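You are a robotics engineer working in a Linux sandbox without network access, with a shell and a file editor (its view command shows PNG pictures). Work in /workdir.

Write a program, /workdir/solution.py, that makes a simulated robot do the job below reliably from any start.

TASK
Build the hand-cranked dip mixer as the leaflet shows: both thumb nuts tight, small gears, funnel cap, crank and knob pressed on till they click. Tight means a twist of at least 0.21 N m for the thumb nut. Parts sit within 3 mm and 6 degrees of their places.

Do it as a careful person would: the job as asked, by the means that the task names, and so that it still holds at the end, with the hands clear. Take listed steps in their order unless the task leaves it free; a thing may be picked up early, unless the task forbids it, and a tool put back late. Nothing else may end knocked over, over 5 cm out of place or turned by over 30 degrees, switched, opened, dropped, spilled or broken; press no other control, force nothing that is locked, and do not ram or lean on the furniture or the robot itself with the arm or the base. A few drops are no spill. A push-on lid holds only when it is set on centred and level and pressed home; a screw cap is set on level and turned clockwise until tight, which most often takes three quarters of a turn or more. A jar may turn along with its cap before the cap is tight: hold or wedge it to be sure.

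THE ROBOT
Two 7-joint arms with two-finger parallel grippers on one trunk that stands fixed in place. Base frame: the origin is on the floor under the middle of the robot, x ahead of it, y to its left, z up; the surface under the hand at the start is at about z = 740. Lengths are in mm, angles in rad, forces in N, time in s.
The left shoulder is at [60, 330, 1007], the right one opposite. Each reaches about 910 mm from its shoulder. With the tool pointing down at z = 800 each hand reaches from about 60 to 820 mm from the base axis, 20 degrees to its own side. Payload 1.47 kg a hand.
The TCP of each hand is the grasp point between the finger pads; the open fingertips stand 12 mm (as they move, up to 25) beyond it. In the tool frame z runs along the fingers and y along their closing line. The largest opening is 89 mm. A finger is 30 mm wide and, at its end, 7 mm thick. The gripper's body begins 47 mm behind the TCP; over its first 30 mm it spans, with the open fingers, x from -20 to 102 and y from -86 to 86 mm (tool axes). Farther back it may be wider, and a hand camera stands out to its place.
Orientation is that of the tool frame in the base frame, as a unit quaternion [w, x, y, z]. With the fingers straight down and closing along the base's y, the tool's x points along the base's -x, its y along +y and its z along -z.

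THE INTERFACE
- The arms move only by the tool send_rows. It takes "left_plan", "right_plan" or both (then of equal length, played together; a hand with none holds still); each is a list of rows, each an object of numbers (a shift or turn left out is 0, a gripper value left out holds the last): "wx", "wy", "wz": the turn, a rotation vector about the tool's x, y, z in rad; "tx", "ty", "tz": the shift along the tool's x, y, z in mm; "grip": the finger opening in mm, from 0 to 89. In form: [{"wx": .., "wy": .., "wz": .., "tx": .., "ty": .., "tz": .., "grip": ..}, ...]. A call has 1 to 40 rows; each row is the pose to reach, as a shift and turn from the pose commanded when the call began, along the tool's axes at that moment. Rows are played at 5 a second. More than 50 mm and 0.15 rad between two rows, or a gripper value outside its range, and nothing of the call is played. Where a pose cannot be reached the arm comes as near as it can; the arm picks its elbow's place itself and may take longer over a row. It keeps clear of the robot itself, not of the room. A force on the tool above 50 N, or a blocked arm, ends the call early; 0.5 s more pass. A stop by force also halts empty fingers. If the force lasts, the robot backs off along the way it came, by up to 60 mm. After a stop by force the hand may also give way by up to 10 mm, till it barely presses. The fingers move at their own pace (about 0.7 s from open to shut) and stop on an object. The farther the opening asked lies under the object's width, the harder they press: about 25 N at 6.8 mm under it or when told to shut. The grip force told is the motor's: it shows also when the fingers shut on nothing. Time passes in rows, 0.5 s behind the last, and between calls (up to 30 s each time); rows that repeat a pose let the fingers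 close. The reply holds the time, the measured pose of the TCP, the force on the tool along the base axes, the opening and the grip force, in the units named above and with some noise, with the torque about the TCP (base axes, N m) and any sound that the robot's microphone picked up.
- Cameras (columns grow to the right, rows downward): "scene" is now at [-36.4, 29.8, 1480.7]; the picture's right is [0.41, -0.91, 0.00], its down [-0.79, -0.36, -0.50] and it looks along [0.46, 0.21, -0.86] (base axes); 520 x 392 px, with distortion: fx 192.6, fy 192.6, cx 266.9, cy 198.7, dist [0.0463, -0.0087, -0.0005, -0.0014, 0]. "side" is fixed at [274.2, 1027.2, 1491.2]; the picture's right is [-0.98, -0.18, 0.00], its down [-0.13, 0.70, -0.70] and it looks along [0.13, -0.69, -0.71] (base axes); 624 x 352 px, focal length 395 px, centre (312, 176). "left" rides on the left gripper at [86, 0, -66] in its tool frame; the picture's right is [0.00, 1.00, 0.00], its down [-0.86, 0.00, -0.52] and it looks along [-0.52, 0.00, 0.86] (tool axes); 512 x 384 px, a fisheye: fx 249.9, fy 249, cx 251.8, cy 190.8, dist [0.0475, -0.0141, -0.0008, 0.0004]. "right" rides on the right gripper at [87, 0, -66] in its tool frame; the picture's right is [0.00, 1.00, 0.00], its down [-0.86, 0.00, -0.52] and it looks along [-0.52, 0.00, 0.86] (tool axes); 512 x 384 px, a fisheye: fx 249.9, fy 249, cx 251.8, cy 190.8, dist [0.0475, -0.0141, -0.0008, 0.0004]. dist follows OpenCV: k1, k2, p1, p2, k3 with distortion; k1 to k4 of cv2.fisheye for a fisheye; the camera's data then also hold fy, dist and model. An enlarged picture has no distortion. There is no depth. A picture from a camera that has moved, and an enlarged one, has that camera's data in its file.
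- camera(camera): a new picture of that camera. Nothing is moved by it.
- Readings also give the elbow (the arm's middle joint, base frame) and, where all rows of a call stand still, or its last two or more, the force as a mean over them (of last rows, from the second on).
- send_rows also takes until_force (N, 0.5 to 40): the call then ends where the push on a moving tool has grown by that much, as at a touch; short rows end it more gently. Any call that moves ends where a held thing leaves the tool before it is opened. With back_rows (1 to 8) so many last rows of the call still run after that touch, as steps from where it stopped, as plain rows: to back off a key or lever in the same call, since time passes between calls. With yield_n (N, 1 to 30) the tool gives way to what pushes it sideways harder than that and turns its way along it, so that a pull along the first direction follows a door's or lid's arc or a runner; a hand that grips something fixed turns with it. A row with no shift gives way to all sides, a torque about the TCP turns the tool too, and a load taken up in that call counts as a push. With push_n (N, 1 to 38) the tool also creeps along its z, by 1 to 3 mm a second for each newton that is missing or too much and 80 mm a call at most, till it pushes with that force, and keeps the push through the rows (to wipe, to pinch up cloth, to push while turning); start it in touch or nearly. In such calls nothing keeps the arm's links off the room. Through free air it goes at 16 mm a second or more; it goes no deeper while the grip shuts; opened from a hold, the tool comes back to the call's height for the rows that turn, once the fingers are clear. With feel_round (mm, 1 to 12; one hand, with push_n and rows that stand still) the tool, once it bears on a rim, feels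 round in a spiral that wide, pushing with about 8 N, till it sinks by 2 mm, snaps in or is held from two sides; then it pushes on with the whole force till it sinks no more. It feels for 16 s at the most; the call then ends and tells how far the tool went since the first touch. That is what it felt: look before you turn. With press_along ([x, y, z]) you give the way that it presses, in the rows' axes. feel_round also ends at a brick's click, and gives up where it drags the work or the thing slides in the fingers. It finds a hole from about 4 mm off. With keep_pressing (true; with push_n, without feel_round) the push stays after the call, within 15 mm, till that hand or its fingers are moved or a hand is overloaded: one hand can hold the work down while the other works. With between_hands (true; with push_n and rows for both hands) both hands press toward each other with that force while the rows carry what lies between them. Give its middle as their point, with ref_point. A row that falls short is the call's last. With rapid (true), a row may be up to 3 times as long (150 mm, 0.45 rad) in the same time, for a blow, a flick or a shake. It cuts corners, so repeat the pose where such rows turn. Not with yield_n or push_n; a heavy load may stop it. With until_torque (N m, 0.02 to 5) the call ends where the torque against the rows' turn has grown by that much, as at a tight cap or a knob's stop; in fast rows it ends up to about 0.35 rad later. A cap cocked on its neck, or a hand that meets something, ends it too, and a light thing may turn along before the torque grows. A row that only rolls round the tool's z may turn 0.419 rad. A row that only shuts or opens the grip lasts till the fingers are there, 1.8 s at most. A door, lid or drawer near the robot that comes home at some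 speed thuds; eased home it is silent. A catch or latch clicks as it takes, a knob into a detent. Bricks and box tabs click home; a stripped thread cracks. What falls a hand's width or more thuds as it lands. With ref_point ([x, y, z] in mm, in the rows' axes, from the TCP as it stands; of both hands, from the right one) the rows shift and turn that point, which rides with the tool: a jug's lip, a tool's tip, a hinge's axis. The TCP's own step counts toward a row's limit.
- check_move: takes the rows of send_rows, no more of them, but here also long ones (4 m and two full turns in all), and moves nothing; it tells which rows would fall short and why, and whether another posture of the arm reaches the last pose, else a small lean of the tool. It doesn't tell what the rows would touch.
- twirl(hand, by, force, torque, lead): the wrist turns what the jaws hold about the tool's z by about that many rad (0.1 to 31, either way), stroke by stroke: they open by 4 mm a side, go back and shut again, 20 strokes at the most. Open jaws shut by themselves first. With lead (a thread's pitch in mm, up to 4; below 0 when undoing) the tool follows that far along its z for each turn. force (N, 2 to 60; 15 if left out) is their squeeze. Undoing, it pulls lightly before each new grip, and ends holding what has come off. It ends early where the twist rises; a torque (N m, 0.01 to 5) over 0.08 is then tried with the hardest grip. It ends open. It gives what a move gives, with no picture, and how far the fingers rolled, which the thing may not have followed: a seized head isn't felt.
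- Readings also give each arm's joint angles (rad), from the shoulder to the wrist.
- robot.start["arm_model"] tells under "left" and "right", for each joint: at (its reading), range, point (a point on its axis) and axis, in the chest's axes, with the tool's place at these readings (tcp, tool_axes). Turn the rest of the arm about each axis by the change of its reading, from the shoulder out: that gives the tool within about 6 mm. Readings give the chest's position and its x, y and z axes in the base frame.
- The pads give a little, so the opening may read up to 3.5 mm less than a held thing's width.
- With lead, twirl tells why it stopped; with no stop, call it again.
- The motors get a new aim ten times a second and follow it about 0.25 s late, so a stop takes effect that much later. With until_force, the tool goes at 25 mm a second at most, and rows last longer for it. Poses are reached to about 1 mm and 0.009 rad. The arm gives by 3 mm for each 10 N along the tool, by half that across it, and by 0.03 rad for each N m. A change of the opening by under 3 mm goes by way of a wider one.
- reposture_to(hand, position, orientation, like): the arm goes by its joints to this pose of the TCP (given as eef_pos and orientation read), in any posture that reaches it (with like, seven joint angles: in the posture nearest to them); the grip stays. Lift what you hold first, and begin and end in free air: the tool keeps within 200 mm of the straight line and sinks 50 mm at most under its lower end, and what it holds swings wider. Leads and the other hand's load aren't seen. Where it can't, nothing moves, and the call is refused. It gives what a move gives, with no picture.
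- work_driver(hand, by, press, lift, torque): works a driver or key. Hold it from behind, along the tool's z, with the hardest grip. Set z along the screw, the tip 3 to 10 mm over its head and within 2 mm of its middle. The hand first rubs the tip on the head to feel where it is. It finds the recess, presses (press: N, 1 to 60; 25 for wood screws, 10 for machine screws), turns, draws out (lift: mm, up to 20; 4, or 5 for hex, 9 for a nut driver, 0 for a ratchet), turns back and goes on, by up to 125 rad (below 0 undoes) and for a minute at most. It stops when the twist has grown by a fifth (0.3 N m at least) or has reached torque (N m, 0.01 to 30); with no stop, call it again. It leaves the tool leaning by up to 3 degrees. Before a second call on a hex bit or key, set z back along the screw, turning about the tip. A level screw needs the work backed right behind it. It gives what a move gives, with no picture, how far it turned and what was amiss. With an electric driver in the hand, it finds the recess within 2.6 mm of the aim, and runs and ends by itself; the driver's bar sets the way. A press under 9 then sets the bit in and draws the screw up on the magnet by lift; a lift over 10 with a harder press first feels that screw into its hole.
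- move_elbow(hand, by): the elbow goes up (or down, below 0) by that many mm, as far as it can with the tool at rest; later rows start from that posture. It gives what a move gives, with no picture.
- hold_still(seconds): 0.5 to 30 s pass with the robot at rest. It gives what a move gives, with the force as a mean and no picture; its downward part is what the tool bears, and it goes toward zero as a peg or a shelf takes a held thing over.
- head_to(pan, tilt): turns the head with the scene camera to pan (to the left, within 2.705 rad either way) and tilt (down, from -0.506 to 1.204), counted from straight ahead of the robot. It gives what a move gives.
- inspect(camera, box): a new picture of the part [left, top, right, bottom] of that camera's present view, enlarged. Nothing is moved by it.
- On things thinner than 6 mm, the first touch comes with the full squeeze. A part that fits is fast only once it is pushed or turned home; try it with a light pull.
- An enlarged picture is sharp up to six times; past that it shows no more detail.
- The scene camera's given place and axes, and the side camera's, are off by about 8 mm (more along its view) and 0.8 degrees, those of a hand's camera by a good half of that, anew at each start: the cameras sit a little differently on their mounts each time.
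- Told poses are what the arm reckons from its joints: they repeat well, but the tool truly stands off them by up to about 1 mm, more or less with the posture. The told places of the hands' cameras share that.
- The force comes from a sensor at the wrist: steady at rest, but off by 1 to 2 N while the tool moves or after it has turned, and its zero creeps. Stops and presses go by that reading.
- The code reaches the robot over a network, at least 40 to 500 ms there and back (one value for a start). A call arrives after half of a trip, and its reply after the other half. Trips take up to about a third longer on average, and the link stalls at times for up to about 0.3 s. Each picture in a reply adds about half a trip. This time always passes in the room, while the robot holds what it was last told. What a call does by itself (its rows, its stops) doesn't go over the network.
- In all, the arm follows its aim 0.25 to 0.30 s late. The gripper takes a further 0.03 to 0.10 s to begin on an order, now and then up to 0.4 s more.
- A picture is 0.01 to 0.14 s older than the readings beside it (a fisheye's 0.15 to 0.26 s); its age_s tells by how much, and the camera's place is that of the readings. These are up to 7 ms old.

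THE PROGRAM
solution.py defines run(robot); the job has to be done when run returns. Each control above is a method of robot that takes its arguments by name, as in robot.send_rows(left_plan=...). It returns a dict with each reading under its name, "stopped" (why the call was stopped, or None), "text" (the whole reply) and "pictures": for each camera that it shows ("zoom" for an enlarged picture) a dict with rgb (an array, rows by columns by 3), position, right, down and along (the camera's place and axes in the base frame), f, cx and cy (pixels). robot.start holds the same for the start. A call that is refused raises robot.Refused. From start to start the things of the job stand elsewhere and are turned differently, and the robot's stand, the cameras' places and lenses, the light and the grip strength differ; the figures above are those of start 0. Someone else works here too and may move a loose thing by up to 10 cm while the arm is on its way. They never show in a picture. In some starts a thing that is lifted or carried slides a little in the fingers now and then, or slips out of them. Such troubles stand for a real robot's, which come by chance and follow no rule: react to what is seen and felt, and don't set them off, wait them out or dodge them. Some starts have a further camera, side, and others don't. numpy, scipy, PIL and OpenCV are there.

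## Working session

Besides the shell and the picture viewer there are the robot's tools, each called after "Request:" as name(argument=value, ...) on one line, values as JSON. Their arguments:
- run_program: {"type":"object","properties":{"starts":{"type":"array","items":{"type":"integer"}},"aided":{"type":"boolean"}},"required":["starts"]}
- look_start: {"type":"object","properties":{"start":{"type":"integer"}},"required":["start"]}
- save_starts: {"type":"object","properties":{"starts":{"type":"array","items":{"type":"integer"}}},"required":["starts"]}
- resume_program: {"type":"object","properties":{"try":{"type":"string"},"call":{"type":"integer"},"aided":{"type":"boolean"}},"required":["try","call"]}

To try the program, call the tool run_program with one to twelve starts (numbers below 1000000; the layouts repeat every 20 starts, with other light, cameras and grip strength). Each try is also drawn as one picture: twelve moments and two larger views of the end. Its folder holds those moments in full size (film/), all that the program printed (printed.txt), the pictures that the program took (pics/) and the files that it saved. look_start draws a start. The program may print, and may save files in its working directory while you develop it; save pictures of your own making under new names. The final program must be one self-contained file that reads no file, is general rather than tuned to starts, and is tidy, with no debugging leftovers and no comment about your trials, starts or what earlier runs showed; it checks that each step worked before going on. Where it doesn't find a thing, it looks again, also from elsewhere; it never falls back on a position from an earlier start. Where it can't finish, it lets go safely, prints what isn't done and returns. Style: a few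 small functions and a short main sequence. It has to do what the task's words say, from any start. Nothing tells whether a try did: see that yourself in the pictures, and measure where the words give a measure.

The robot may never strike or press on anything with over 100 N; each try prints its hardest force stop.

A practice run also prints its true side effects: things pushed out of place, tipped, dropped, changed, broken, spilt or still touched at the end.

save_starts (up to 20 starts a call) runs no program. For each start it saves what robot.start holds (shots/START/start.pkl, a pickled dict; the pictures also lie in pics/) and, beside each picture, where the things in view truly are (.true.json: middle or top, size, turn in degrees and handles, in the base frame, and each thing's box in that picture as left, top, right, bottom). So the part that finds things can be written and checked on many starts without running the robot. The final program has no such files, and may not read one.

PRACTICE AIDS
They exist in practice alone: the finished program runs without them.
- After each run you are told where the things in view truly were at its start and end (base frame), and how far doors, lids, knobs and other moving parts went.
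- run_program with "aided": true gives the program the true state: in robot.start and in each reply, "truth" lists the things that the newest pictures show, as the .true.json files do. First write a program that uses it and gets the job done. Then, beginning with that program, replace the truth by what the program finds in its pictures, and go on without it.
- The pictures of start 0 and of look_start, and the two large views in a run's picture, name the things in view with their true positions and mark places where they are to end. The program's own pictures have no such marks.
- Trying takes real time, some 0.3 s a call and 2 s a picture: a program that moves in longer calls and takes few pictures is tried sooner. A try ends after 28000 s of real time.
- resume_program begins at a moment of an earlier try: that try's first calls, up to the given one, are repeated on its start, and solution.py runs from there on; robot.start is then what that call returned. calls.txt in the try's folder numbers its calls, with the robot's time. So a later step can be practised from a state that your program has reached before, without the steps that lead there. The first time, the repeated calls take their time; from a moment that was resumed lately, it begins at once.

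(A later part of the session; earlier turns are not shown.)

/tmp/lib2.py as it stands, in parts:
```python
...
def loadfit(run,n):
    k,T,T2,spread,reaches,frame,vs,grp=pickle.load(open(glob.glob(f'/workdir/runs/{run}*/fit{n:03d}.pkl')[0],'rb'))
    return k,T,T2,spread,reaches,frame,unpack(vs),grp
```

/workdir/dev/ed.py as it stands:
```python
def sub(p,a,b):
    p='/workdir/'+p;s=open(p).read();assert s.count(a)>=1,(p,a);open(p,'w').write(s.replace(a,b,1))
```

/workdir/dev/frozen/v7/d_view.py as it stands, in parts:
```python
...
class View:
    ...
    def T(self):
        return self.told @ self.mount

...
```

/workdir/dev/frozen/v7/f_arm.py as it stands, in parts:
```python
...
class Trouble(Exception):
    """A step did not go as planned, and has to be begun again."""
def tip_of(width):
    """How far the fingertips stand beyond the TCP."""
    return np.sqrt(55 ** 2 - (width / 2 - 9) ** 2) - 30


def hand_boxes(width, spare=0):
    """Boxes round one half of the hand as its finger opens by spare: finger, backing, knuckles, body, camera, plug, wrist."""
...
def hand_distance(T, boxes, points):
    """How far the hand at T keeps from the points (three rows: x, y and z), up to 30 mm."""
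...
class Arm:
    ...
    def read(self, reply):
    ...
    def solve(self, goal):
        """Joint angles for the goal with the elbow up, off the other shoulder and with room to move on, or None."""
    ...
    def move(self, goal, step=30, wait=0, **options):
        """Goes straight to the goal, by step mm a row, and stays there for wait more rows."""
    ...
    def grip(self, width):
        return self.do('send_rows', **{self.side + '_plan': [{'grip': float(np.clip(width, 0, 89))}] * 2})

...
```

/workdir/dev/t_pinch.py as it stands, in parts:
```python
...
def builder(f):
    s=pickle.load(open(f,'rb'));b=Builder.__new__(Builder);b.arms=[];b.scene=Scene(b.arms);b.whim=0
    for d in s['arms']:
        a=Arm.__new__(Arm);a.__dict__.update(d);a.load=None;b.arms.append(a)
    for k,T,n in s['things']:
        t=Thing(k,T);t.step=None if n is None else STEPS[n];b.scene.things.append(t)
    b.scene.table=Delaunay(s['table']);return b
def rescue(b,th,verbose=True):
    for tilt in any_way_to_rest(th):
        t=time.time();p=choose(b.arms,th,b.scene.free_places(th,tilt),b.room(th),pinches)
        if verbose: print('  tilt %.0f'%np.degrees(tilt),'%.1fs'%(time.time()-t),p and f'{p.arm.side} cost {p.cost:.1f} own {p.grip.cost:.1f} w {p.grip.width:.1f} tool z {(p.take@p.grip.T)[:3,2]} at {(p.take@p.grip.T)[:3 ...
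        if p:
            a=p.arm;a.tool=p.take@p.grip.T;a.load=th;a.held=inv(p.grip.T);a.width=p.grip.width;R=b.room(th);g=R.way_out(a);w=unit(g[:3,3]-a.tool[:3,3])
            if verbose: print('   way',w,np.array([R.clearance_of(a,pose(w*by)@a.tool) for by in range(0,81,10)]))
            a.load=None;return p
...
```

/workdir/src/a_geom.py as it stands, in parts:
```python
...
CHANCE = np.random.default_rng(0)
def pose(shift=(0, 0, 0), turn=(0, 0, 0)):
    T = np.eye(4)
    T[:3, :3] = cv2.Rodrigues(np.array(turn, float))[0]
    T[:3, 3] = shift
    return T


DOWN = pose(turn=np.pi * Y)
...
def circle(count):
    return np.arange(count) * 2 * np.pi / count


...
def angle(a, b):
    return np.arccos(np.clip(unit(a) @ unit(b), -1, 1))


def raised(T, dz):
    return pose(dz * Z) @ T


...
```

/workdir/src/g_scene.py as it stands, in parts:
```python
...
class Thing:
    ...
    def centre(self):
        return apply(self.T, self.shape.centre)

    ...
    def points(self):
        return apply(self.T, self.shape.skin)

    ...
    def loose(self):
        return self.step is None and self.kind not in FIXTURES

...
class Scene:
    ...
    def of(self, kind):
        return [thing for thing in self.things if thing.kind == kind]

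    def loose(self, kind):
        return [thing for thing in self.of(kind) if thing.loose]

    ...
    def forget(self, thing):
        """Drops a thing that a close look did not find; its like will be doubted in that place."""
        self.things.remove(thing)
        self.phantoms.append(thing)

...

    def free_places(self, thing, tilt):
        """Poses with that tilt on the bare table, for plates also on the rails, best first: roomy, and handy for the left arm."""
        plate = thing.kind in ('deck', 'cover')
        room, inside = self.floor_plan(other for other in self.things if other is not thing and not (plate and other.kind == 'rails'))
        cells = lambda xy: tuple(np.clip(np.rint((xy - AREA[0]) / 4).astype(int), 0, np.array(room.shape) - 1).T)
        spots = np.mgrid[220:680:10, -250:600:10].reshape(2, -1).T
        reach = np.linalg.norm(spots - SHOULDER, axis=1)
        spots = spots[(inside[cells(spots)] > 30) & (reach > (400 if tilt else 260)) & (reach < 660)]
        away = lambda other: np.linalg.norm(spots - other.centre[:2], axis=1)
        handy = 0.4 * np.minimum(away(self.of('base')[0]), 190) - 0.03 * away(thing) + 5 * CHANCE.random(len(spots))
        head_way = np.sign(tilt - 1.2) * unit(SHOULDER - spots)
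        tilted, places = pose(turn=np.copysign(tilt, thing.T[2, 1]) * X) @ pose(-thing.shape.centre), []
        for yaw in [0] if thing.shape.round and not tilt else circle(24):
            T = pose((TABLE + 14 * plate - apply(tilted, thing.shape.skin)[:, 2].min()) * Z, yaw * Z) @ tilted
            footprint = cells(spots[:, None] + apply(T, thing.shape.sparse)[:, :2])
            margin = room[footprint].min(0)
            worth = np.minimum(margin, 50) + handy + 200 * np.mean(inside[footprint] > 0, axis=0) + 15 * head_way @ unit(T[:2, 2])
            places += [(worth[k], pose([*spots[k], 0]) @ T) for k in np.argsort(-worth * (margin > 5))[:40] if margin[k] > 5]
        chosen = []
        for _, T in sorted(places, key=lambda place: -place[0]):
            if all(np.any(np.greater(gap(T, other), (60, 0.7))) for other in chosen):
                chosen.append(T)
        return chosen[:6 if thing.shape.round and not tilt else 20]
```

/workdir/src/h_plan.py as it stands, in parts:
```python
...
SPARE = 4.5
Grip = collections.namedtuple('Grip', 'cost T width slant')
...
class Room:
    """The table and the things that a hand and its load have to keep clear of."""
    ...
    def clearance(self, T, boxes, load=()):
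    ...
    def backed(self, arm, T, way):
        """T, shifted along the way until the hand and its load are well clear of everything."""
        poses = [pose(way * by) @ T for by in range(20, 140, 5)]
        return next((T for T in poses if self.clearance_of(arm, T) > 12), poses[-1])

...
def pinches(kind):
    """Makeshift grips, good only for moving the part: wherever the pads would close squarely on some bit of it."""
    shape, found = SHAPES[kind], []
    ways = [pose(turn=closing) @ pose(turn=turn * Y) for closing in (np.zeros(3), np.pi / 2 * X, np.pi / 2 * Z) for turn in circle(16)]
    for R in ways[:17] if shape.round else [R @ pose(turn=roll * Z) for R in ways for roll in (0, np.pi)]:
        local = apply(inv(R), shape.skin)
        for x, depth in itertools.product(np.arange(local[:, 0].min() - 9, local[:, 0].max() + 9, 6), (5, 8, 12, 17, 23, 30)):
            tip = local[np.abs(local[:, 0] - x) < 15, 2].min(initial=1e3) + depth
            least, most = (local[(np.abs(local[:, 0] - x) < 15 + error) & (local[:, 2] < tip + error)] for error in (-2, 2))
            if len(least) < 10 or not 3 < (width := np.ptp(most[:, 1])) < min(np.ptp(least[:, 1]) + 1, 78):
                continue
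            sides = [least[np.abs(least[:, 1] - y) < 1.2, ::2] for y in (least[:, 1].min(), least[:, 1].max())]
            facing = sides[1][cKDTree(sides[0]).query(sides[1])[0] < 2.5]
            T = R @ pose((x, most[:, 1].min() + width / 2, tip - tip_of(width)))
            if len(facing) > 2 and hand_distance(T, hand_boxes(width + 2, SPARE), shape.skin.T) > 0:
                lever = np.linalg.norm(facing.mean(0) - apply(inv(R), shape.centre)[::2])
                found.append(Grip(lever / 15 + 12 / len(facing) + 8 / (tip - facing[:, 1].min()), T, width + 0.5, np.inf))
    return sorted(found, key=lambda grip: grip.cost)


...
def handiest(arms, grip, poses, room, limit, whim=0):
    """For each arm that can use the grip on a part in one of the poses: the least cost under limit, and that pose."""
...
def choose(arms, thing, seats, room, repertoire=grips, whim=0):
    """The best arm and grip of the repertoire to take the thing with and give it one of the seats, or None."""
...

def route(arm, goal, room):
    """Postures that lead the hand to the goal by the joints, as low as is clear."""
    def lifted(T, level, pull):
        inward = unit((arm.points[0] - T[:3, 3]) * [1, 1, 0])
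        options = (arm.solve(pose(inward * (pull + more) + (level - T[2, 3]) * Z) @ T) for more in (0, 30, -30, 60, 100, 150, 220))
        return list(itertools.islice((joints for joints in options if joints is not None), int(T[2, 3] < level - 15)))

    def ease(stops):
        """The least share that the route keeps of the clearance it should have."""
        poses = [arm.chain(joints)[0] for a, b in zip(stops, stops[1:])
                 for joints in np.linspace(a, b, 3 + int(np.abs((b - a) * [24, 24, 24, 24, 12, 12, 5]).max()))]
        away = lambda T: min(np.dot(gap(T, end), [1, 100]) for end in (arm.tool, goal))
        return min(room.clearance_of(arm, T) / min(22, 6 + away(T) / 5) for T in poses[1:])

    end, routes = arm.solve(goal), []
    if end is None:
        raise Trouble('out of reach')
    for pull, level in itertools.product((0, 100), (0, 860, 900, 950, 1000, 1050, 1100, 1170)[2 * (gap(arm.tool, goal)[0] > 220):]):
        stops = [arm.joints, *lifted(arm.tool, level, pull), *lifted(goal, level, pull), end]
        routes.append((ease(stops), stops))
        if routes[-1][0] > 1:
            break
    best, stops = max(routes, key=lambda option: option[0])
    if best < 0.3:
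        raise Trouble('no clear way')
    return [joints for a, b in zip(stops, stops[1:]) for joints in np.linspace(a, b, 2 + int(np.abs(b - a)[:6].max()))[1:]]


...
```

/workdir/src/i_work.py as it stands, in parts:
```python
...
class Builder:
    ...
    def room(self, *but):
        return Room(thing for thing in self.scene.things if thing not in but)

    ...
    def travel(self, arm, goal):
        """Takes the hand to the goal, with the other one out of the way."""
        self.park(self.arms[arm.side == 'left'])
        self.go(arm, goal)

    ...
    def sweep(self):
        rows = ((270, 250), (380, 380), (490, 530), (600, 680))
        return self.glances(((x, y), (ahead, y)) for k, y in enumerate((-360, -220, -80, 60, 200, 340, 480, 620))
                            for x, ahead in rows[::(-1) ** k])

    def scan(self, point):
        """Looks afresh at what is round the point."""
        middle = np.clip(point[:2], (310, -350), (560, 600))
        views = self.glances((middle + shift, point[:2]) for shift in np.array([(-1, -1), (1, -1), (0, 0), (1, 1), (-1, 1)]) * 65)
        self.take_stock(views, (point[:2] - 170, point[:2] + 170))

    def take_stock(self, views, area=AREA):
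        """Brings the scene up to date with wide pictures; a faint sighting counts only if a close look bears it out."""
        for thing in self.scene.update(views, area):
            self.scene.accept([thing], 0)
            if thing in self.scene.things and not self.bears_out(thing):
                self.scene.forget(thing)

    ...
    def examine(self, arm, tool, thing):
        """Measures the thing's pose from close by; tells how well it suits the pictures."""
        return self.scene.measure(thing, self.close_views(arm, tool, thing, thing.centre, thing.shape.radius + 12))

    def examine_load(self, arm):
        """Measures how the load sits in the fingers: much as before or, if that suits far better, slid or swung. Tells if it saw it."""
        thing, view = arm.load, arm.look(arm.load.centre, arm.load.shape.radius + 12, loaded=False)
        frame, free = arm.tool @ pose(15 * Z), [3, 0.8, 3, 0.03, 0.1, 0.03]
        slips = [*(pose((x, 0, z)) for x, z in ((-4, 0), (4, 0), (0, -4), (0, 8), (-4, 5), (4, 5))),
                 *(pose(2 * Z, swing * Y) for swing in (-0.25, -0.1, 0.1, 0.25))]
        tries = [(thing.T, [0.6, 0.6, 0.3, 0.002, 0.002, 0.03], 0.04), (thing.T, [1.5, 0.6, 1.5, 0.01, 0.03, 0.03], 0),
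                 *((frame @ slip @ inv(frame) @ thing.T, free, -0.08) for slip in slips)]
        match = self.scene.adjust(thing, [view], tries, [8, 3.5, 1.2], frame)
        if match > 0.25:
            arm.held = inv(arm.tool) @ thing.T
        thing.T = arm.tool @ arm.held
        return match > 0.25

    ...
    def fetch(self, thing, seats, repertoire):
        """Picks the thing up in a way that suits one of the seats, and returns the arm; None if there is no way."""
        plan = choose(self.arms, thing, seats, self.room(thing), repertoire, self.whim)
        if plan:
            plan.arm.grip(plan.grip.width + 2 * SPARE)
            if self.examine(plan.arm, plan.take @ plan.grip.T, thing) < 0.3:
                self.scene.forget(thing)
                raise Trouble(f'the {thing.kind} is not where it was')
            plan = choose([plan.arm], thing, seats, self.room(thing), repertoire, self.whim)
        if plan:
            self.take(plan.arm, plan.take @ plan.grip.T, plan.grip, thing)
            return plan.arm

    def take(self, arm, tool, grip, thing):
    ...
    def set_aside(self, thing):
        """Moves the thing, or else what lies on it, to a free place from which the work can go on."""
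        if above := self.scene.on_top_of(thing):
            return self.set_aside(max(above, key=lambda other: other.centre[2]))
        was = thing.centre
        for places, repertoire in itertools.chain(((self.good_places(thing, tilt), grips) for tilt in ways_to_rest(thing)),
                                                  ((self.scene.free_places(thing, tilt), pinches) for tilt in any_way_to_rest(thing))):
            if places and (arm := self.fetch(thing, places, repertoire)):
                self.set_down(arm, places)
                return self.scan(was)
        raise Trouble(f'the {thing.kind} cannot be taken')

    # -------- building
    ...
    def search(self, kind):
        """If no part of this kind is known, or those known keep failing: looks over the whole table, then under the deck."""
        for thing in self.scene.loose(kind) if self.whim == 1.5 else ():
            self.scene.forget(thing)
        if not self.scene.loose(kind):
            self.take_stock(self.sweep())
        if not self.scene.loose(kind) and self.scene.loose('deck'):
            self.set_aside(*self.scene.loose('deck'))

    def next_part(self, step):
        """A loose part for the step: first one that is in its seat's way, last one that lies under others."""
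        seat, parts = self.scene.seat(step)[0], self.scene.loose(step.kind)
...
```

View /workdir/dev/o.png

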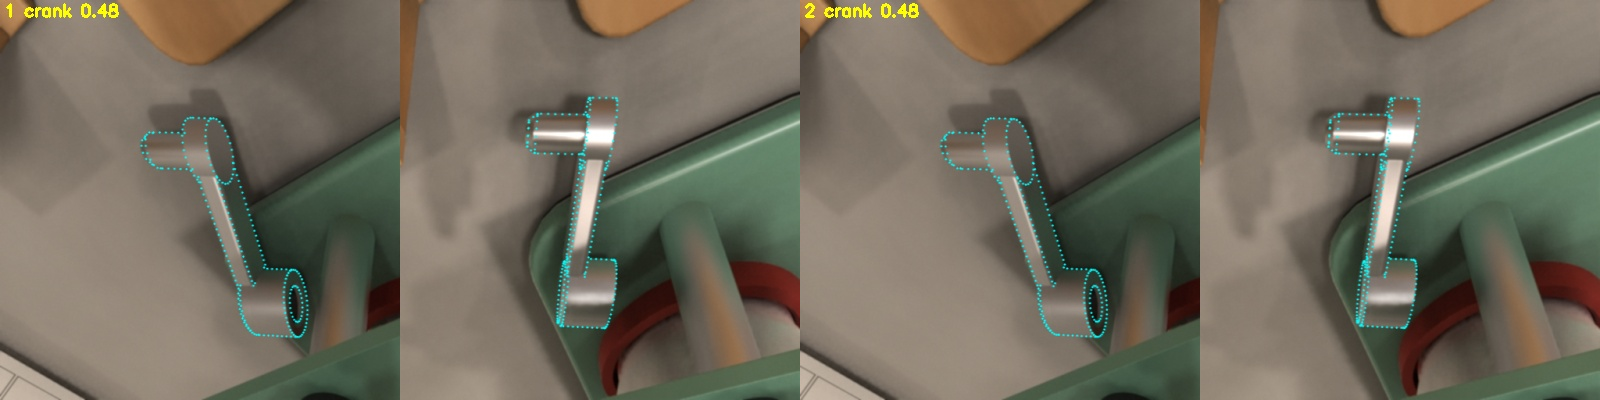

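```bash
cd /workdir; export OMP_NUM_THREADS=1 OPENBLAS_NUM_THREADS=1; cat > /tmp/c.py <<'E'
exec(open('/workdir/dev/t_pinch.py').read().split("if __name__")[0])
b=builder(glob.glob('/workdir/runs/021_start125/state16_937*')[0]);th=b.scene.loose('crank')[0]
th.T=loadfit('022_start125',2)[2]
R=b.room(th);G=pinches('crank');print(len(G))
rows=[]
for g in G:
    t=th.T@g.T;lean=angle(t[:3,2],-Z);B=hand_boxes(g.width,SPARE);c=R.clearance(t,B)
    if c>0 and lean<1.4 and abs(t[2,1])<.6: rows.append((g.cost,lean,t[2,1],t[2,0],c,g.width,*t[:3,3],*t[:3,2],*[a.solve(t) is not None for a in b.arms],*[R.clearance(t@pose(-by*Z),B) for by in (15,35,60)]))
rows=np.array(rows);print(len(rows));print(rows[np.argsort(-rows[:,4])][:25])
for t in b.scene.things:
    if t.kind in('rack','board','leaflet'): print(t.kind,t.points.min(0),t.points.max(0))
E
python3 /tmp/c.py
```

```text
3902
0Traceback (most recent call last):
  File "/tmp/c.py", line 9, in <module>
    rows=np.array(rows);print(len(rows));print(rows[np.argsort(-rows[:,4])][:25])
                                                                ~~~~^^^^^
IndexError: too many indices for array: array is 1-dimensional, but 2 were indexed
```

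```bash
cd /workdir; export OMP_NUM_THREADS=1 OPENBLAS_NUM_THREADS=1; cat > /tmp/c.py <<'E'
exec(open('/workdir/dev/t_pinch.py').read().split("if __name__")[0])
b=builder(glob.glob('/workdir/runs/021_start125/state16_937*')[0]);th=b.scene.loose('crank')[0]
th.T=loadfit('022_start125',2)[2]
for t in b.scene.things:
    if t.kind in('rack','board','leaflet','cover','deck'): print(t.kind,t.points.min(0),t.points.max(0))
R=b.room(th);G=pinches('crank');print(len(G))
rows=[]
for g in G:
    t=th.T@g.T;lean=angle(t[:3,2],-Z);B=hand_boxes(g.width,SPARE)
    if Room([]).clearance(t,B)>0 and lean<1.4 and abs(t[2,1])<.6:
        per=[hand_distance(t,np.array([b_]*4+[B[3]*[1,1,0]+[0,0,-9999]])[[0,0,0,4,1]],R.points) for b_ in B]
        rows.append((g.cost,lean,t[2,1],t[2,0],g.width,*t[:3,3],*t[:3,2],sum(np.array(per)<.8),*per))
rows=np.array(rows);print(len(rows));print(rows[np.argsort(rows[:,11]+rows[:,0]/20)][:25].round(1))
E
python3 /tmp/c.py
```

```text
board [ 295.9  -244.04  739.85] [468.17  35.13 770.05]
leaflet [654.44 -34.43 743.73] [ 812.12  407.31 1004.84]
rack [ 493.58 -220.81  739.95] [566.03   6.46 817.96]
deck [390.82  79.4  835.42] [508.12 260.23 879.58]
cover [392.64  78.91 867.39] [505.72 259.59 888.42]
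3902
802
[[  2.6   0.6  -0.1   0.5   7.  476.9  62.9 791.7   0.2   0.5  -0.8   1.   12.9  12.4  10.9   2.7   0.    3.2  30.   30. ]
 [  2.6   0.6   0.1  -0.5   7.  477.3  63.7 791.8   0.2   0.5  -0.8   1.   12.5  12.3  10.1   1.8   0.   30.   11.4  30. ]
 [  3.6   0.2   0.2   0.1  10.  495.6  33.4 774.6  -0.    0.2  -1.    1.    7.8   9.8   3.2   1.4   0.    1.4  26.5  30. ]
 [  4.1   0.2   0.2   0.1  10.  495.7  32.7 778.6  -0.    0.2  -1.    1.    6.5   9.5   3.2   1.4   0.    1.4  30.   30. ]
 [  6.    0.6   0.1  -0.5   7.  476.9  62.2 794.3   0.2   0.5  -0.8   1.   15.5  13.   10.4   3.4   0.   30.   13.1  30. ]
 [  6.2   0.6  -0.1   0.5   7.  476.5  61.4 794.2   0.2   0.5  -0.8   1.   15.9  13.3  11.2   4.3   0.    6.1  30.   30. ]
 [  1.3   0.9  -0.1   0.8   7.  476.3  62.7 786.3   0.3   0.8  -0.6   2.    5.7  12.2  13.2   0.    0.   23.2  26.9  30. ]
 [  1.8   0.6   0.1  -0.5   8.  475.1  59.9 787.4   0.2   0.5  -0.8   2.   11.   12.5  11.7   0.    0.   30.   12.   30. ]
 [  2.1   0.2  -0.2  -0.1  10.  489.2  37.2 770.3  -0.    0.2  -1.    2.    3.5   4.9  10.6   0.    0.    4.    7.5  30. ]
 [  2.1   0.9  -0.1   0.8   7.  474.9  58.9 789.2   0.3   0.8  -0.6   2.    9.6  13.4  11.9   0.    0.   27.9  29.3  30. ]
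 [  2.1   0.9  -0.1   0.8   7.  478.4  66.2 790.7   0.3   0.8  -0.6   2.    9.4  12.   13.4   0.    0.   22.7  26.5  30. ]
 [  2.4   0.2  -0.2  -0.1  10.  489.3  36.3 775.3  -0.    0.2  -1.    2.    3.5   9.1  10.2   0.    0.    9.    7.5  30. ]
 [  2.5   0.2  -0.2  -0.1  10.  494.6  34.7 769.8  -0.    0.2  -1.    2.    7.3   9.8   5.1   0.4   0.    4.   10.1  30. ]
 [  2.7   0.2  -0.2  -0.1  10.  494.7  33.8 774.7  -0.    0.2  -1.    2.    7.5  10.8   4.2   0.4   0.    9.   10.1  30. ]
 [  3.    0.6   0.1  -0.5   8.  474.5  57.9 790.8   0.2   0.5  -0.8   2.   14.9  13.9  11.7   0.    0.   30.   13.9  30. ]
 [  3.3   0.2   0.2   0.1  10.  495.5  34.3 769.7  -0.    0.2  -1.    2.    8.    9.2   4.1   1.4   0.    0.   21.6  30. ]
 [  3.5   0.2  -0.2  -0.1  10.  489.3  35.6 779.2  -0.    0.2  -1.    2.    4.6  12.7  10.2   0.    0.   13.    7.5  30. ]
 [  3.9   0.9  -0.1   0.8   7.  477.2  63.2 793.1   0.3   0.8  -0.6   2.   12.2  12.6  12.1   0.    0.   26.3  28.5  30. ]
 [  4.    0.2  -0.2  -0.1  10.  494.8  33.1 778.6  -0.    0.2  -1.    2.    7.1  10.5   4.2   0.4   0.   13.   10.1  30. ]
 [  4.2   0.9  -0.1   0.8   7.  473.7  55.9 791.5   0.3   0.8  -0.6   2.   13.3  15.   11.9   0.    0.   30.   30.   30. ]
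 [  4.6   0.2  -0.2  -0.1  10.  489.4  35.1 782.1  -0.    0.2  -1.    2.    7.   15.4  10.2   0.    0.   16.    8.   30. ]
 [  4.6   0.5  -0.2  -0.5  77.  488.3  69.3 778.9  -0.4   0.3  -0.9   2.    3.6   9.9   4.    1.2   0.    9.9   0.   30. ]
 [  4.6   0.2   0.1  -0.2  26.  473.   34.6 783.4  -0.    0.2  -1.    2.    8.    7.3   0.    0.    1.1  30.    1.6  30. ]
 [  4.6   0.2   0.1  -0.2  26.  478.1  45.3 785.2  -0.    0.2  -1.    2.   11.9  15.5   5.5   0.    0.   30.    1.4  30. ]
 [  4.9   0.2   0.1  -0.2  26.  480.7  50.6 786.2  -0.    0.2  -1.    2.   11.   17.5   6.9   0.    0.   30.    1.4  30. ]]
```

```bash
cd /workdir; export OMP_NUM_THREADS=1 OPENBLAS_NUM_THREADS=1; python3 - <<'E'
exec(open('/workdir/dev/ed.py').read())
sub('src/h_plan.py',"""for turn in circle(16)]
    for R in ways[:17] if""","""for turn in circle(36)]
    for R in ways[:37] if""")
E
cat > /tmp/c.py <<'E'
exec(open('/workdir/dev/t_pinch.py').read().split("if __name__")[0])
b=builder(glob.glob('/workdir/runs/021_start125/state16_937*')[0]);th=b.scene.loose('crank')[0]
t=time.time();print(len(pinches('crank')),time.time()-t)
log=open('/workdir/runs/022_start125/log.txt').read().split('\n')
import re
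ns=[int(re.findall(r'fit#(\d+)',l)[0]) for l,m in zip(log,log[1:]) if 'fit#' in l and 'choose' in m]
print(ns)
P=b.scene.free_places(th,np.pi/2);R=b.room(th)
for n in ns[:8]:
    th.T=loadfit('022_start125',n)[2];t=time.time()
    p=choose(b.arms,th,P,R,pinches);print(n,th.centre,'%.1fs'%(time.time()-t),p and f'{p.arm.side} cost {p.cost:.1f} own {p.grip.cost:.1f} w {p.grip.width:.1f} tool z {(p.take@p.grip.T)[:3,2]} at {(p.take@p.grip.T)[:3,3]}')
E
python3 /tmp/c.py
```

```text
8718 3.2359631061553955
[18, 36, 54, 72, 90, 108, 109, 110, 111, 129]
18 [483.65  73.48 766.3 ] 1.5s None
36 [482.74  71.34 762.7 ] 2.4s left cost 8.5 own 2.5 w 7.5 tool z [ 0.45  0.42 -0.79] at [463.93  52.34 773.58]
54 [485.55  73.59 765.75] 1.9s left cost 8.3 own 2.5 w 7.5 tool z [ 0.43  0.44 -0.79] at [467.92  53.55 776.73]
72 [482.65  72.7  760.41] 1.5s left cost 14.2 own 4.7 w 7.0 tool z [ 0.42  0.38 -0.83] at [462.67  48.75 770.5 ]
90 [479.56  69.04 762.09] 1.2s None
108 [483.59  73.59 762.05] 1.4s left cost 8.5 own 2.7 w 8.0 tool z [ 0.45  0.48 -0.75] at [466.97  56.68 777.54]
109 [483.57  74.52 763.99] 1.7s None
110 [483.31  74.63 764.39] 1.7s None
```

```bash
cd /workdir; export OMP_NUM_THREADS=1 OPENBLAS_NUM_THREADS=1; python3 - <<'E'
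exec(open('/workdir/dev/ed.py').read())
sub('src/h_plan.py',"""def route(arm, goal, room):""",'''def fingertip_pull(arms, thing, room, whim):
    """An arm, its pose with the shut fingertips on top of the thing, and the shift that draws it into the open; or None."""
    points, options = thing.points, []
    overhead, plan = cKDTree(room.points[:2, room.points[2] > thing.centre[2]].T), cKDTree(points[:, :2])
    tops = [points[max(plan.query_ball_point(point[:2], 4), key=lambda k: points[k, 2])] for point in CHANCE.permutation(points)[:16]]
    for shift in (pose(turn=yaw * Z)[:3, 0] * 55 for yaw in circle(16)):
        if min(room.tree.query(points + shift * share + 5 * Z)[0].min() for share in (0.2, 0.4, 0.6, 0.8, 1)) < 3:
            continue
        for lean in (-1.1, -0.8, -0.5, -0.2, 0.2, 0.5, 0.8, 1.1):
            grip = Grip(0, pose(turn=lean * Y) @ DOWN @ pose((-15 * np.sign(lean), 0, -tip_of(0))), 0, np.inf)
            poses = [pose(top + 2 * Z, yaw * Z) for top in tops for yaw in circle(16)]
            options.append((shift, grip, np.array(poses)))
    return options


def route(arm, goal, room):''')
E
cat src/b_shape.py | sed -n 45,116p
```

```text
        self.solids = (*solids, *smooth)
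        self.round = lobes > 0 or all(kind == 'lathe' and not plan.any() for kind, plan, _ in solids)
        self.turns = circle(lobes or 24) if self.round else [0]
        corners = np.vstack([path for piece in (*self.solids, *bulk) for path in self.rims(piece, -1)])
        self.low, self.high = corners.min(0), corners.max(0)
        self.centre, self.radius = (self.low + self.high) / 2, np.linalg.norm(self.high - self.low) / 2
        self.spacing = self.radius ** 0.5 / 3.5
        self.edges = np.vstack([along(path, self.spacing) for piece in (*solids, *bores) for path in self.rims(piece, 0.3)])
        self.origin = self.low - 2
        grid = self.fill((*self.solids, *bulk), bores)
        core = ndimage.binary_erosion(grid)
        self.size, self.core = np.array(core.shape), np.packbits(core, bitorder='little')
        skin = np.argwhere(grid ^ core)
        skin = skin[CHANCE.permutation(len(skin))]
        blocks = skin // (4 if self.radius < 60 else 8) @ [10 ** 6, 10 ** 3, 1]
        self.skin = skin[np.unique(blocks, return_index=True)[1]] * self.CELL + self.origin
        self.tree, self.sparse = cKDTree(self.skin), self.skin[CHANCE.permutation(len(self.skin))[:600]]

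    @staticmethod
    def rims(piece, least_bend):
        kind, plan, heights = piece
        if kind == 'wire':
            return [plan]
        if kind == 'prism':
            return [np.c_[np.vstack([plan, plan[:1]]), np.full(len(plan) + 1, z)] for z in heights]
        turn, bends = np.linspace(0, 2 * np.pi, 145), np.diff(np.arctan2(*np.diff(heights, axis=0).T))
        return [np.c_[plan + r * np.c_[np.cos(turn), np.sin(turn)], np.full(145, z)]
                for (r, z), bend in zip(heights, [1, *np.abs(bends), 1]) if bend > least_bend]

    def fill(self, solids, bores):
        nx, ny, nz = np.ceil((self.high + 2 - self.origin) / self.CELL).astype(int)
        layers = np.zeros((nz, ny, nx), np.uint8)
        cells = lambda xy: np.round((xy - self.origin[:2]) / self.CELL * 16).astype(np.int32)
        for layer, z in zip(layers, self.origin[2] + self.CELL * np.arange(nz)):
            for value, pieces in ((1, solids), (0, bores)):
                for kind, plan, heights in pieces:
                    if kind == 'prism' and heights[0] <= z <= heights[1]:
                        cv2.fillPoly(layer, [cells(plan)], value, shift=4)
                    elif kind == 'lathe' and heights[0, 1] <= z <= heights[-1, 1]:
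                        r = np.interp(z, heights[:, 1], heights[:, 0]) / self.CELL + 0.5 - value
                        cv2.circle(layer, cells(plan).tolist(), int(16 * r), value, -1, shift=4)
        return layers.view(bool).T

    def contains(self, points):
        bits = np.ravel_multi_index(np.rint((points - self.origin) / self.CELL).astype(int).T, self.size, mode='clip').T
        return self.core[bits >> 3] >> (bits & 7) & 1 > 0

    def hides(self, points, eye):
        """Which of the points this shape hides from the eye, all in its own frame."""
        rays = unit(eye - points)
        with np.errstate(divide='ignore', invalid='ignore'):
            bounds = np.sort([(self.low - points) / rays, (self.high - points) / rays], axis=0)
        near, far = np.maximum(bounds[0].max(1), 0.5), bounds[1].min(1)
        hidden = far > near
        if hidden.any():
            reach = np.linspace(near[hidden], far[hidden], 64).T
            hidden[hidden] = self.contains(points[hidden, None] + rays[hidden, None] * reach[..., None]).any(1)
        return hidden

    def outline(self, eye):
        """Points and tangents of the edges and of the round walls' contours that the eye sees."""
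        lines = [self.edges]
        for _, axis, profile in (piece for piece in self.solids if piece[0] == 'lathe'):
            dx, dy = eye[:2] - axis
            for (r0, z0), (r1, z1) in zip(profile, profile[1:]):
                lean = (r0 + (r1 - r0) * (eye[2] - z0) / max(z1 - z0, 1e-6)) / (np.hypot(dx, dy) + 1e-6)
                for side in (-1, 1) if z1 - z0 > 2 and abs(lean) < 1 else ():
                    turn = np.arctan2(dy, dx) + side * np.arccos(lean)
                    out = np.array([np.cos(turn), np.sin(turn)])
                    lines.append(along(np.array([[*axis + r0 * out, z0], [*axis + r1 * out, z1]]), self.spacing))
        lines = np.vstack(lines)
        return lines[~self.hides(lines[:, :3], eye)]
```

```bash
cd /workdir; export OMP_NUM_THREADS=1 OPENBLAS_NUM_THREADS=1; python3 - <<'E'
exec(open('/workdir/dev/ed.py').read())
s=open('src/h_plan.py').read();a=s.index('def fingertip_pull');b=s.index('def route(')
s=s[:a]+'''def fingertip_pull(arms, thing, shifts, room, whim):
    """An arm, its pose with the shut fingertips just over the thing, and the first of the shifts it can make from there."""
    points, touches = thing.points, []
    tops = [max(points[np.linalg.norm((points - point)[:, :2], axis=1) < 4], key=lambda top: top[2])
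            for point in CHANCE.permutation(points)[:16]]
    poses = np.array([pose(top + 2 * Z, yaw * Z) for top in tops for yaw in circle(16)])
    for lean in np.linspace(-1.1, 1.1, 10):
        grip = Grip(0, pose(turn=lean * Y) @ DOWN @ pose((13 * np.sign(lean), 0, -tip_of(0))), 0, np.inf)
        touches += [(cost, arm, T @ grip.T) for arm, (cost, T) in handiest(arms, grip, poses, room, 40, whim).items()]
    for shift, (_, arm, tool) in itertools.product(shifts, sorted(touches, key=lambda touch: touch[0])):
        if all(room.clearance(pose(part) @ tool, hand_boxes(0, 1)) > 1 for part in np.linspace(0 * shift, shift, 6)):
            if arm.solve(pose(shift) @ tool) is not None:
                return arm, tool, shift
    raise Trouble(f'the {thing.kind} cannot be reached')


'''+s[b:]
open('src/h_plan.py','w').write(s)
sub('src/g_scene.py',"""    def free_places(self, thing, tilt):""",'''    def slides(self, thing):
        """The level shifts that the thing is free to make on the known table, those first that end most in the open."""
        others = np.vstack([other.points for other in self.things if other is not thing])
        around, overhead = cKDTree(others), cKDTree(others[others[:, 2] > thing.centre[2], :2])
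        free = lambda shift: around.query(np.linspace(shift / 5, shift, 5)[:, None] + thing.points + 5 * Z)[0].min() > 2.5
        shifts = [shift for yaw in circle(16) if free(shift := 55 * pose(turn=yaw * Z)[:3, 0])
                  and self.table.find_simplex((thing.centre + shift)[:2]) >= 0]
        return sorted(shifts, key=lambda shift: -overhead.query((thing.centre + shift)[:2])[0])

    def free_places(self, thing, tilt):''')
sub('src/i_work.py',"""            if self.examine(plan.arm, plan.take @ plan.grip.T, thing) < 0.3:
                self.scene.forget(thing)
                raise Trouble(f'the {thing.kind} is not where it was')
""","""            self.confirm(plan.arm, plan.take @ plan.grip.T, thing)
""")
sub('src/i_work.py',"""    def examine_load(self, arm):""",'''    def confirm(self, arm, tool, thing):
        if self.examine(arm, tool, thing) < 0.3:
            self.scene.forget(thing)
            raise Trouble(f'the {thing.kind} is not where it was')

    def examine_load(self, arm):''')
sub('src/i_work.py',"""        raise Trouble(f'the {thing.kind} cannot be taken')
""",'''        if self.whim:
            self.drag(thing)
        raise Trouble(f'the {thing.kind} cannot be taken where it was')

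    def drag(self, thing):
        """Draws a thing that the fingers cannot close on towards the open, with their tips on top of it."""
        plan = lambda: fingertip_pull(self.arms, thing, self.scene.slides(thing), self.room(thing), self.whim)
        self.confirm(*plan()[:2], thing)
        arm, tool, shift = plan()
        arm.grip(0)
        self.travel(arm, self.room().backed(arm, tool, -tool[:3, 2]))
        if not arm.move(raised(tool, 3), step=5, until_force=5)['stopped']:
            arm.move(raised(tool, -7), step=1, until_force=3)
            arm.move(pose(shift - 0.7 * Z) @ arm.tool, step=4, until_force=8)
            arm.move(raised(arm.tool, 6))
''')
sub('src/i_work.py','''    def scan(self, point):
        """Looks afresh at what is round the point."""
        middle = np.clip(point[:2], (310, -350), (560, 600))
''','''    def scan(self, point, aside=0):
        """Looks afresh at what is round the point, from above it or from so far aside."""
        middle = np.clip((point + aside)[:2], (310, -350), (560, 600))
''')
sub('src/i_work.py','''            self.take_stock(self.sweep())
        if not self.scene.loose(kind) and self.scene.loose('deck'):
''','''            self.take_stock(self.sweep())
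        for end in self.scene.of('base')[0].T[:3, 0] * [[-1], [1]]:
            if not self.scene.loose(kind):
                self.scan(self.scene.of('base')[0].centre + 70 * end - 60 * Z, 230 * end)
        if not self.scene.loose(kind) and self.scene.loose('deck'):
''')
E
ls runs/020_start113 | grep -E "scan|state07"; cat dev/scanview.py; cat > /tmp/c.py <<'E'
exec(open('/workdir/dev/t_pinch.py').read().split("if __name__")[0])
def tr(b,th):
    t=time.time();S=b.scene.slides(th)
    try: a,tool,sh=fingertip_pull(b.arms,th,S,b.room(th),.5);print(th.kind,th.centre,len(S),'%.1fs'%(time.time()-t),a.side,tool[:3,3],tool[:3,2],tool[:3,0],sh)
    except Trouble as e: print(e,len(S))
b=builder(glob.glob('/workdir/runs/021_start125/state16_937*')[0]);th=b.scene.loose('crank')[0]
for n in (18,90,109): th.T=loadfit('022_start125',n)[2];tr(b,th)
b=builder(glob.glob('/workdir/runs/020_start113/state07_519*')[0]);th=b.scene.loose('washer')[0];th.T=pose([460,53,755]);tr(b,th);tr(b,th);print(b.scene.of('base')[0].T)
rescue(b,th)
b=builder(glob.glob('/workdir/runs/021_start128/state07_734*')[0]);th=b.scene.loose('washer')[0];tr(b,th)
E
python3 /tmp/c.py
```

```text
scan0478.pkl
scan0504.pkl
scan0519.pkl
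scan0534.pkl
scan0549.pkl
scan0564.pkl
scan0579.pkl
scan0594.pkl
scan0609.pkl
scan0624.pkl
state07_438.pkl
state07_478.pkl
state07_504.pkl
state07_519.pkl
state07_534.pkl
state07_549.pkl
state07_564.pkl
state07_579.pkl
state07_594.pkl
state07_609.pkl
# python3 dev/scanview.py RUN:CALL ... -> views of scans
exec(open('/workdir/dev/lib.py').read())
ims=[]
for a in sys.argv[1:]:
    r,c,*k=a.split(':');vs=unpack(pickle.load(open(glob.glob(f'/workdir/runs/{r}*/scan{int(c):04d}.pkl')[0],'rb')))
    ims+=[vs[int(i)].rgb for i in k] if k else [v.rgb for v in vs[:4]]
grid(ims,4,400)
crank [483.65  73.48 766.3 ] 2 3.0s right [479.17  66.95 800.81] [ 0.    0.57 -0.82] [0.   0.82 0.57] [ 50.81 -21.05   0.  ]
crank [479.56  69.04 762.09] 3 3.0s right [479.96  69.98 803.97] [ 0.    0.57 -0.82] [0.   0.82 0.57] [ 50.81 -21.05   0.  ]
crank [483.57  74.52 763.99] 4 3.3s right [480.66  62.2  799.12] [-0.22  0.53 -0.82] [-0.31  0.76  0.57] [ 50.81 -21.05   0.  ]
washer [460.   53.  757.6] 9 2.5s right [465.7   35.91 787.72] [ 0.    0.75 -0.66] [0.   0.66 0.75] [ -0. -55.   0.]
washer [460.   53.  757.6] 9 2.5s right [468.7   33.91 787.72] [ 0.    0.75 -0.66] [0.   0.66 0.75] [ -0. -55.   0.]
[[ -0.07   1.     0.01 428.2 ]
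 [ -1.    -0.07   0.   124.6 ]
 [  0.    -0.01   1.   741.03]
 [  0.     0.     0.     1.  ]]
  tilt 0 8.0s None
  tilt 0 8.6s None
washer [627.65   8.75 754.73] 9 2.4s right [619.96  18.89 794.72] [ 0.    0.12 -0.99] [0.   0.99 0.12] [-21.05  50.81   0.  ]
```

```bash
cd /workdir; cat src/e_map.py; python3 dev/scanview.py 020_start113:504:0:1:2:3:4 020_start113:519:0:1:3
```

```text
# ---------------------------------------------------------------- the table seen from above

# Brightness, red less green and green less blue, relative to the table: middle and tolerance of each.
COLOURS = dict(red=((0.8, 1.05, 0.05), (0.5, 0.3, 0.15)), orange=((1.0, 0.6, 0.37), (0.5, 0.13, 0.2)),
               green=((1.05, -0.27, 0.07), (0.45, 0.11, 0.12)), black=((0.4, 0.0, -0.1), (0.25, 0.12, 0.2)),
               pale=((1.8, 0.0, -0.05), (0.5, 0.08, 0.1)), metal=((1.5, 0.0, -0.08), (0.7, 0.08, 0.1)),
               wood=((1.15, 0.3, 0.2), (0.5, 0.12, 0.12)), glass=((0.85, -0.05, -0.08), (0.2, 0.05, 0.05)),
               slate=((1.0, -0.15, -0.15), (0.5, 0.08, 0.1)), blue=((1.1, -0.35, -0.5), (0.5, 0.15, 0.15)))


def table_colour(views):
    pixels = np.vstack([view.rgb[::8, ::8].reshape(-1, 3) for view in views]).astype(float)
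    return np.median(pixels[(np.ptp(pixels, axis=1) < 0.33 * pixels.max(1)) & (pixels.max(1) > 60)], axis=0)


class Map:
    """Edges and colours on which several views agree, in level layers of a grid over the table."""
    CELL, RISE = 2.0, 2.5

    def __init__(self, views, low, high):
        self.views, self.low, self.layers = views, np.array(low, float), {}
        self.size = (np.subtract(high, low) / self.CELL).astype(int)
        self.flat = [self.flatten(view, table_colour([v for v in views if v.mount is view.mount])) for view in views]
        self.likely = np.float32(ndimage.uniform_filter(np.float32(self.blend(0, 1)[..., 0] > 0.6), 40) > 0.35)

    def flatten(self, view, grey):
        """The view as if taken straight down, a pixel to the millimetre on the table: edges and colours, as bytes."""
        T = view.T
        corner = np.array([[u, v, 1] for u in (0, 512) for v in (0, 512)]) - [*view.middle, 0]
        rays = (corner / [view.f, view.f, 1]) @ T[:3, :3].T
        height = T[2, 3] - TABLE
        spots = np.clip(rays[:, :2] / np.maximum(-rays[:, 2:], 0.1), -1.2, 1.2) * height
        start, size = spots.min(0), np.ptp(spots, axis=0).astype(int)
        x, y = np.meshgrid(*map(np.arange, size), indexing='ij')
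        pixels = view.pixels(np.dstack([x, y, 0 * x]) + [*(start + T[:2, 3]), TABLE])
        rgb = cv2.remap(view.rgb / grey, pixels, None, cv2.INTER_LINEAR, borderMode=cv2.BORDER_REPLICATE).astype(np.float32)
        valid = ((pixels > 2) & (pixels < 509)).all(2)
        smooth = cv2.GaussianBlur(np.sqrt(rgb + 0.1), None, 0.9)
        slope = cv2.Sobel(smooth, -1, 0, 1) + 1j * cv2.Sobel(smooth, -1, 1, 0)
        power = np.sum(np.abs(slope) ** 2, axis=2)
        sharp = cv2.morphologyEx(np.sqrt(power), cv2.MORPH_TOPHAT, np.ones((5, 5))) ** 2
        edges = np.sum(slope ** 2, axis=2) / (power + 1e-9) * 3 * sharp / (sharp + cv2.dilate(sharp, np.ones((3, 3))) + 0.016)
        bright = rgb.mean(2) + 1e-3
        colour = np.dstack([bright, -np.diff(rgb, axis=2) / bright[..., None]])
        floor = cv2.dilate(cv2.erode(np.uint8(bright < 0.45), np.ones((4, 71))), np.ones((15, 81))) > 0
        pack = lambda used, *parts: np.uint8(np.clip(100.5 + 50 * cv2.blur(np.dstack([*parts, used]) * used[..., None], (2, 2)), 0, 255))
        return T[:3, 3], start - 0.5, pack(valid & ~floor, edges.real, edges.imag), pack(valid, colour)

    def ignore(self, shape, T):
        """Rubs out the edges of a thing that is known, or all of it if it is patterned."""
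        for eye, start, edges, _ in self.flat:
            if np.linalg.norm(apply(T, shape.centre)[:2] - eye[:2]) < 330 + shape.radius:
                patterned = shape in (SHAPES['leaflet'], SHAPES['tray'])
                points = apply(T, shape.skin if patterned else shape.outline(apply(inv(T), eye))[:, :3]) - eye
                for row, column in (points[:, :2] * (TABLE - eye[2]) / points[:, 2:] - start).astype(int).tolist():
                    edges[max(row - 2, 0):max(row + 4, 0), max(column - 2, 0):max(column + 4, 0), :2] = 100
        self.layers = {key: layer for key, layer in self.layers.items() if key[1] in COLOURS}

    def favour(self, region):
        """Makes a place the less likely, the farther it is outside the region (a triangulation)."""
        outside = region.find_simplex(np.moveaxis(np.indices(self.size), 0, -1) * self.CELL + self.low) < 0
        self.likely /= 1 + (ndimage.distance_transform_edt(outside) * self.CELL / 120) ** 2

    def blend(self, level, which):
        """The mean of the views' edges (which = 0) or colours (1) in one layer."""
        total = np.full((*self.size, 3 + which), -100 * len(self.flat), np.int16)
        for eye, start, *images in self.flat:
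            scale = (eye[2] - TABLE) / (eye[2] - TABLE - level * self.RISE)
            first = (self.low - eye[:2]) * scale - start
            warp = np.array([[self.CELL * scale, 0, first[1]], [0, self.CELL * scale, first[0]]])
            total += cv2.warpAffine(images[which], warp, self.size[::-1], flags=cv2.INTER_LINEAR | cv2.WARP_INVERSE_MAP,
                                    borderValue=(100,) * 4)
        return total[..., :-1] / np.maximum(total[..., -1:], 75 - 50 * which, dtype=np.float32)

    def layer(self, level, channel):
        """One layer, flattened: an edge direction (0 to 3) or the likeness to a named colour."""
        if (level, channel) not in self.layers:
            values = self.blend(level, channel in COLOURS)
            if channel in COLOURS:
                middle, width = np.float32(COLOURS[channel])
                new = {channel: np.clip(2 - np.abs((values - middle) / width).max(2), 0, 1)}
            else:
                new = {k: values @ np.float32([np.cos(k * np.pi / 4), np.sin(k * np.pi / 4)]) for k in range(4)}
            self.layers.update({(level, key): np.int8(60 * image).ravel() for key, image in new.items()})
        return self.layers[level, channel]

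    def mean_of(self, points, channels):
        """For every cell: the mean of the layers' values at these points, were the cell their origin."""
        total = np.zeros(self.size.prod(), np.int16)
        cells = np.rint((points - TABLE * Z) / [self.CELL, self.CELL, self.RISE]).astype(int)
        for (i, j, level), channel in zip(cells.tolist(), channels):
            shift, crosswise = i * self.size[1] + j, channel in range(4, 8)
            values = self.layer(level, channel - 4 if crosswise else channel)[max(shift, 0):len(total) + min(shift, 0)]
            part = total[max(-shift, 0):][:len(values)]
            (np.subtract if crosswise else np.add)(part, values, out=part)
        return total.reshape(self.size) / np.float32(60 * len(points))

    def candidates(self, shape, colour, tilts, yaws, heights):
        """The poses in which the shape, resting at one of the heights, suits the map best, and their scores."""
        best, poses = np.zeros(self.size, np.float32), []
        which = np.zeros(self.size, int)
        for tilt in tilts:
            R = pose(turn=tilt) @ pose(-shape.centre)
            lines, faces = top_view(shape, R)
            lift = TABLE - apply(R, shape.skin)[:, 2].min()
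            for yaw, height in itertools.product(yaws if np.any(tilt) or not shape.round else [0], heights):
                T = pose((lift + height) * Z, yaw * Z) @ R
                tangents = lines[:, 3:] @ T[:3, :3].T
                directions = np.rint(np.arctan2(tangents[:, 1], tangents[:, 0]) * 8 / np.pi + 4).astype(int) % 8
                edges = [np.maximum(self.mean_of(apply(T, lines[half, :3]), directions[half].tolist()), 0)
                         for half in np.split(np.arange(len(lines)), 2)]
                score = 2 * edges[0] * edges[1] / (edges[0] + edges[1] + 1e-6) * self.likely
                score *= 0.05 + self.mean_of(apply(T, faces), [colour] * len(faces))
                which[score > best] = len(poses)
                best = np.maximum(best, score)
                poses.append(T)
        peaks = np.argwhere((best == ndimage.maximum_filter(best, 7)) & (best > 0.04))
        peaks = sorted(map(tuple, peaks), key=lambda cell: -best[cell])[:80]
        return [(pose([*(self.low + self.CELL * np.array(cell)), 0]) @ poses[which[cell]], best[cell]) for cell in peaks]


def top_view(shape, R):
    """Edge points, lengthwise ones first, and face points of a shape, turned by R, that show from all round above."""
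    eyes = apply(inv(R), np.array([[0, 0, 900], [300, 0, 900], [-300, 0, 900], [0, 300, 900], [0, -300, 900]]))
    lines = shape.outline(eyes[0])
    lines = lines[np.abs(lines[:, 3:] @ R[2, :3]) < 0.9]
    lines = lines[sum(shape.hides(lines[:, :3] + 3 * R[2, :3], eye) for eye in eyes) < 1]
    heights = shape.skin @ R[2, :3]
    faces = shape.skin[heights < heights.min() + 110]
    faces = faces[sum(shape.hides(faces, eye) for eye in eyes) < 1]
    pick = lambda rows, count: rows[np.linspace(0, len(rows) - 1, count).astype(int)]
    lengthwise = np.abs(lines[:, 3:] @ R[0, :3]) - np.abs(lines[:, 3:] @ R[1, :3])
    middle = np.clip(0, *np.percentile(lengthwise, [10, 90]))
    return np.vstack([pick(lines[lengthwise >= middle], 28), pick(lines[lengthwise <= middle], 28)]), pick(faces, 18)
```

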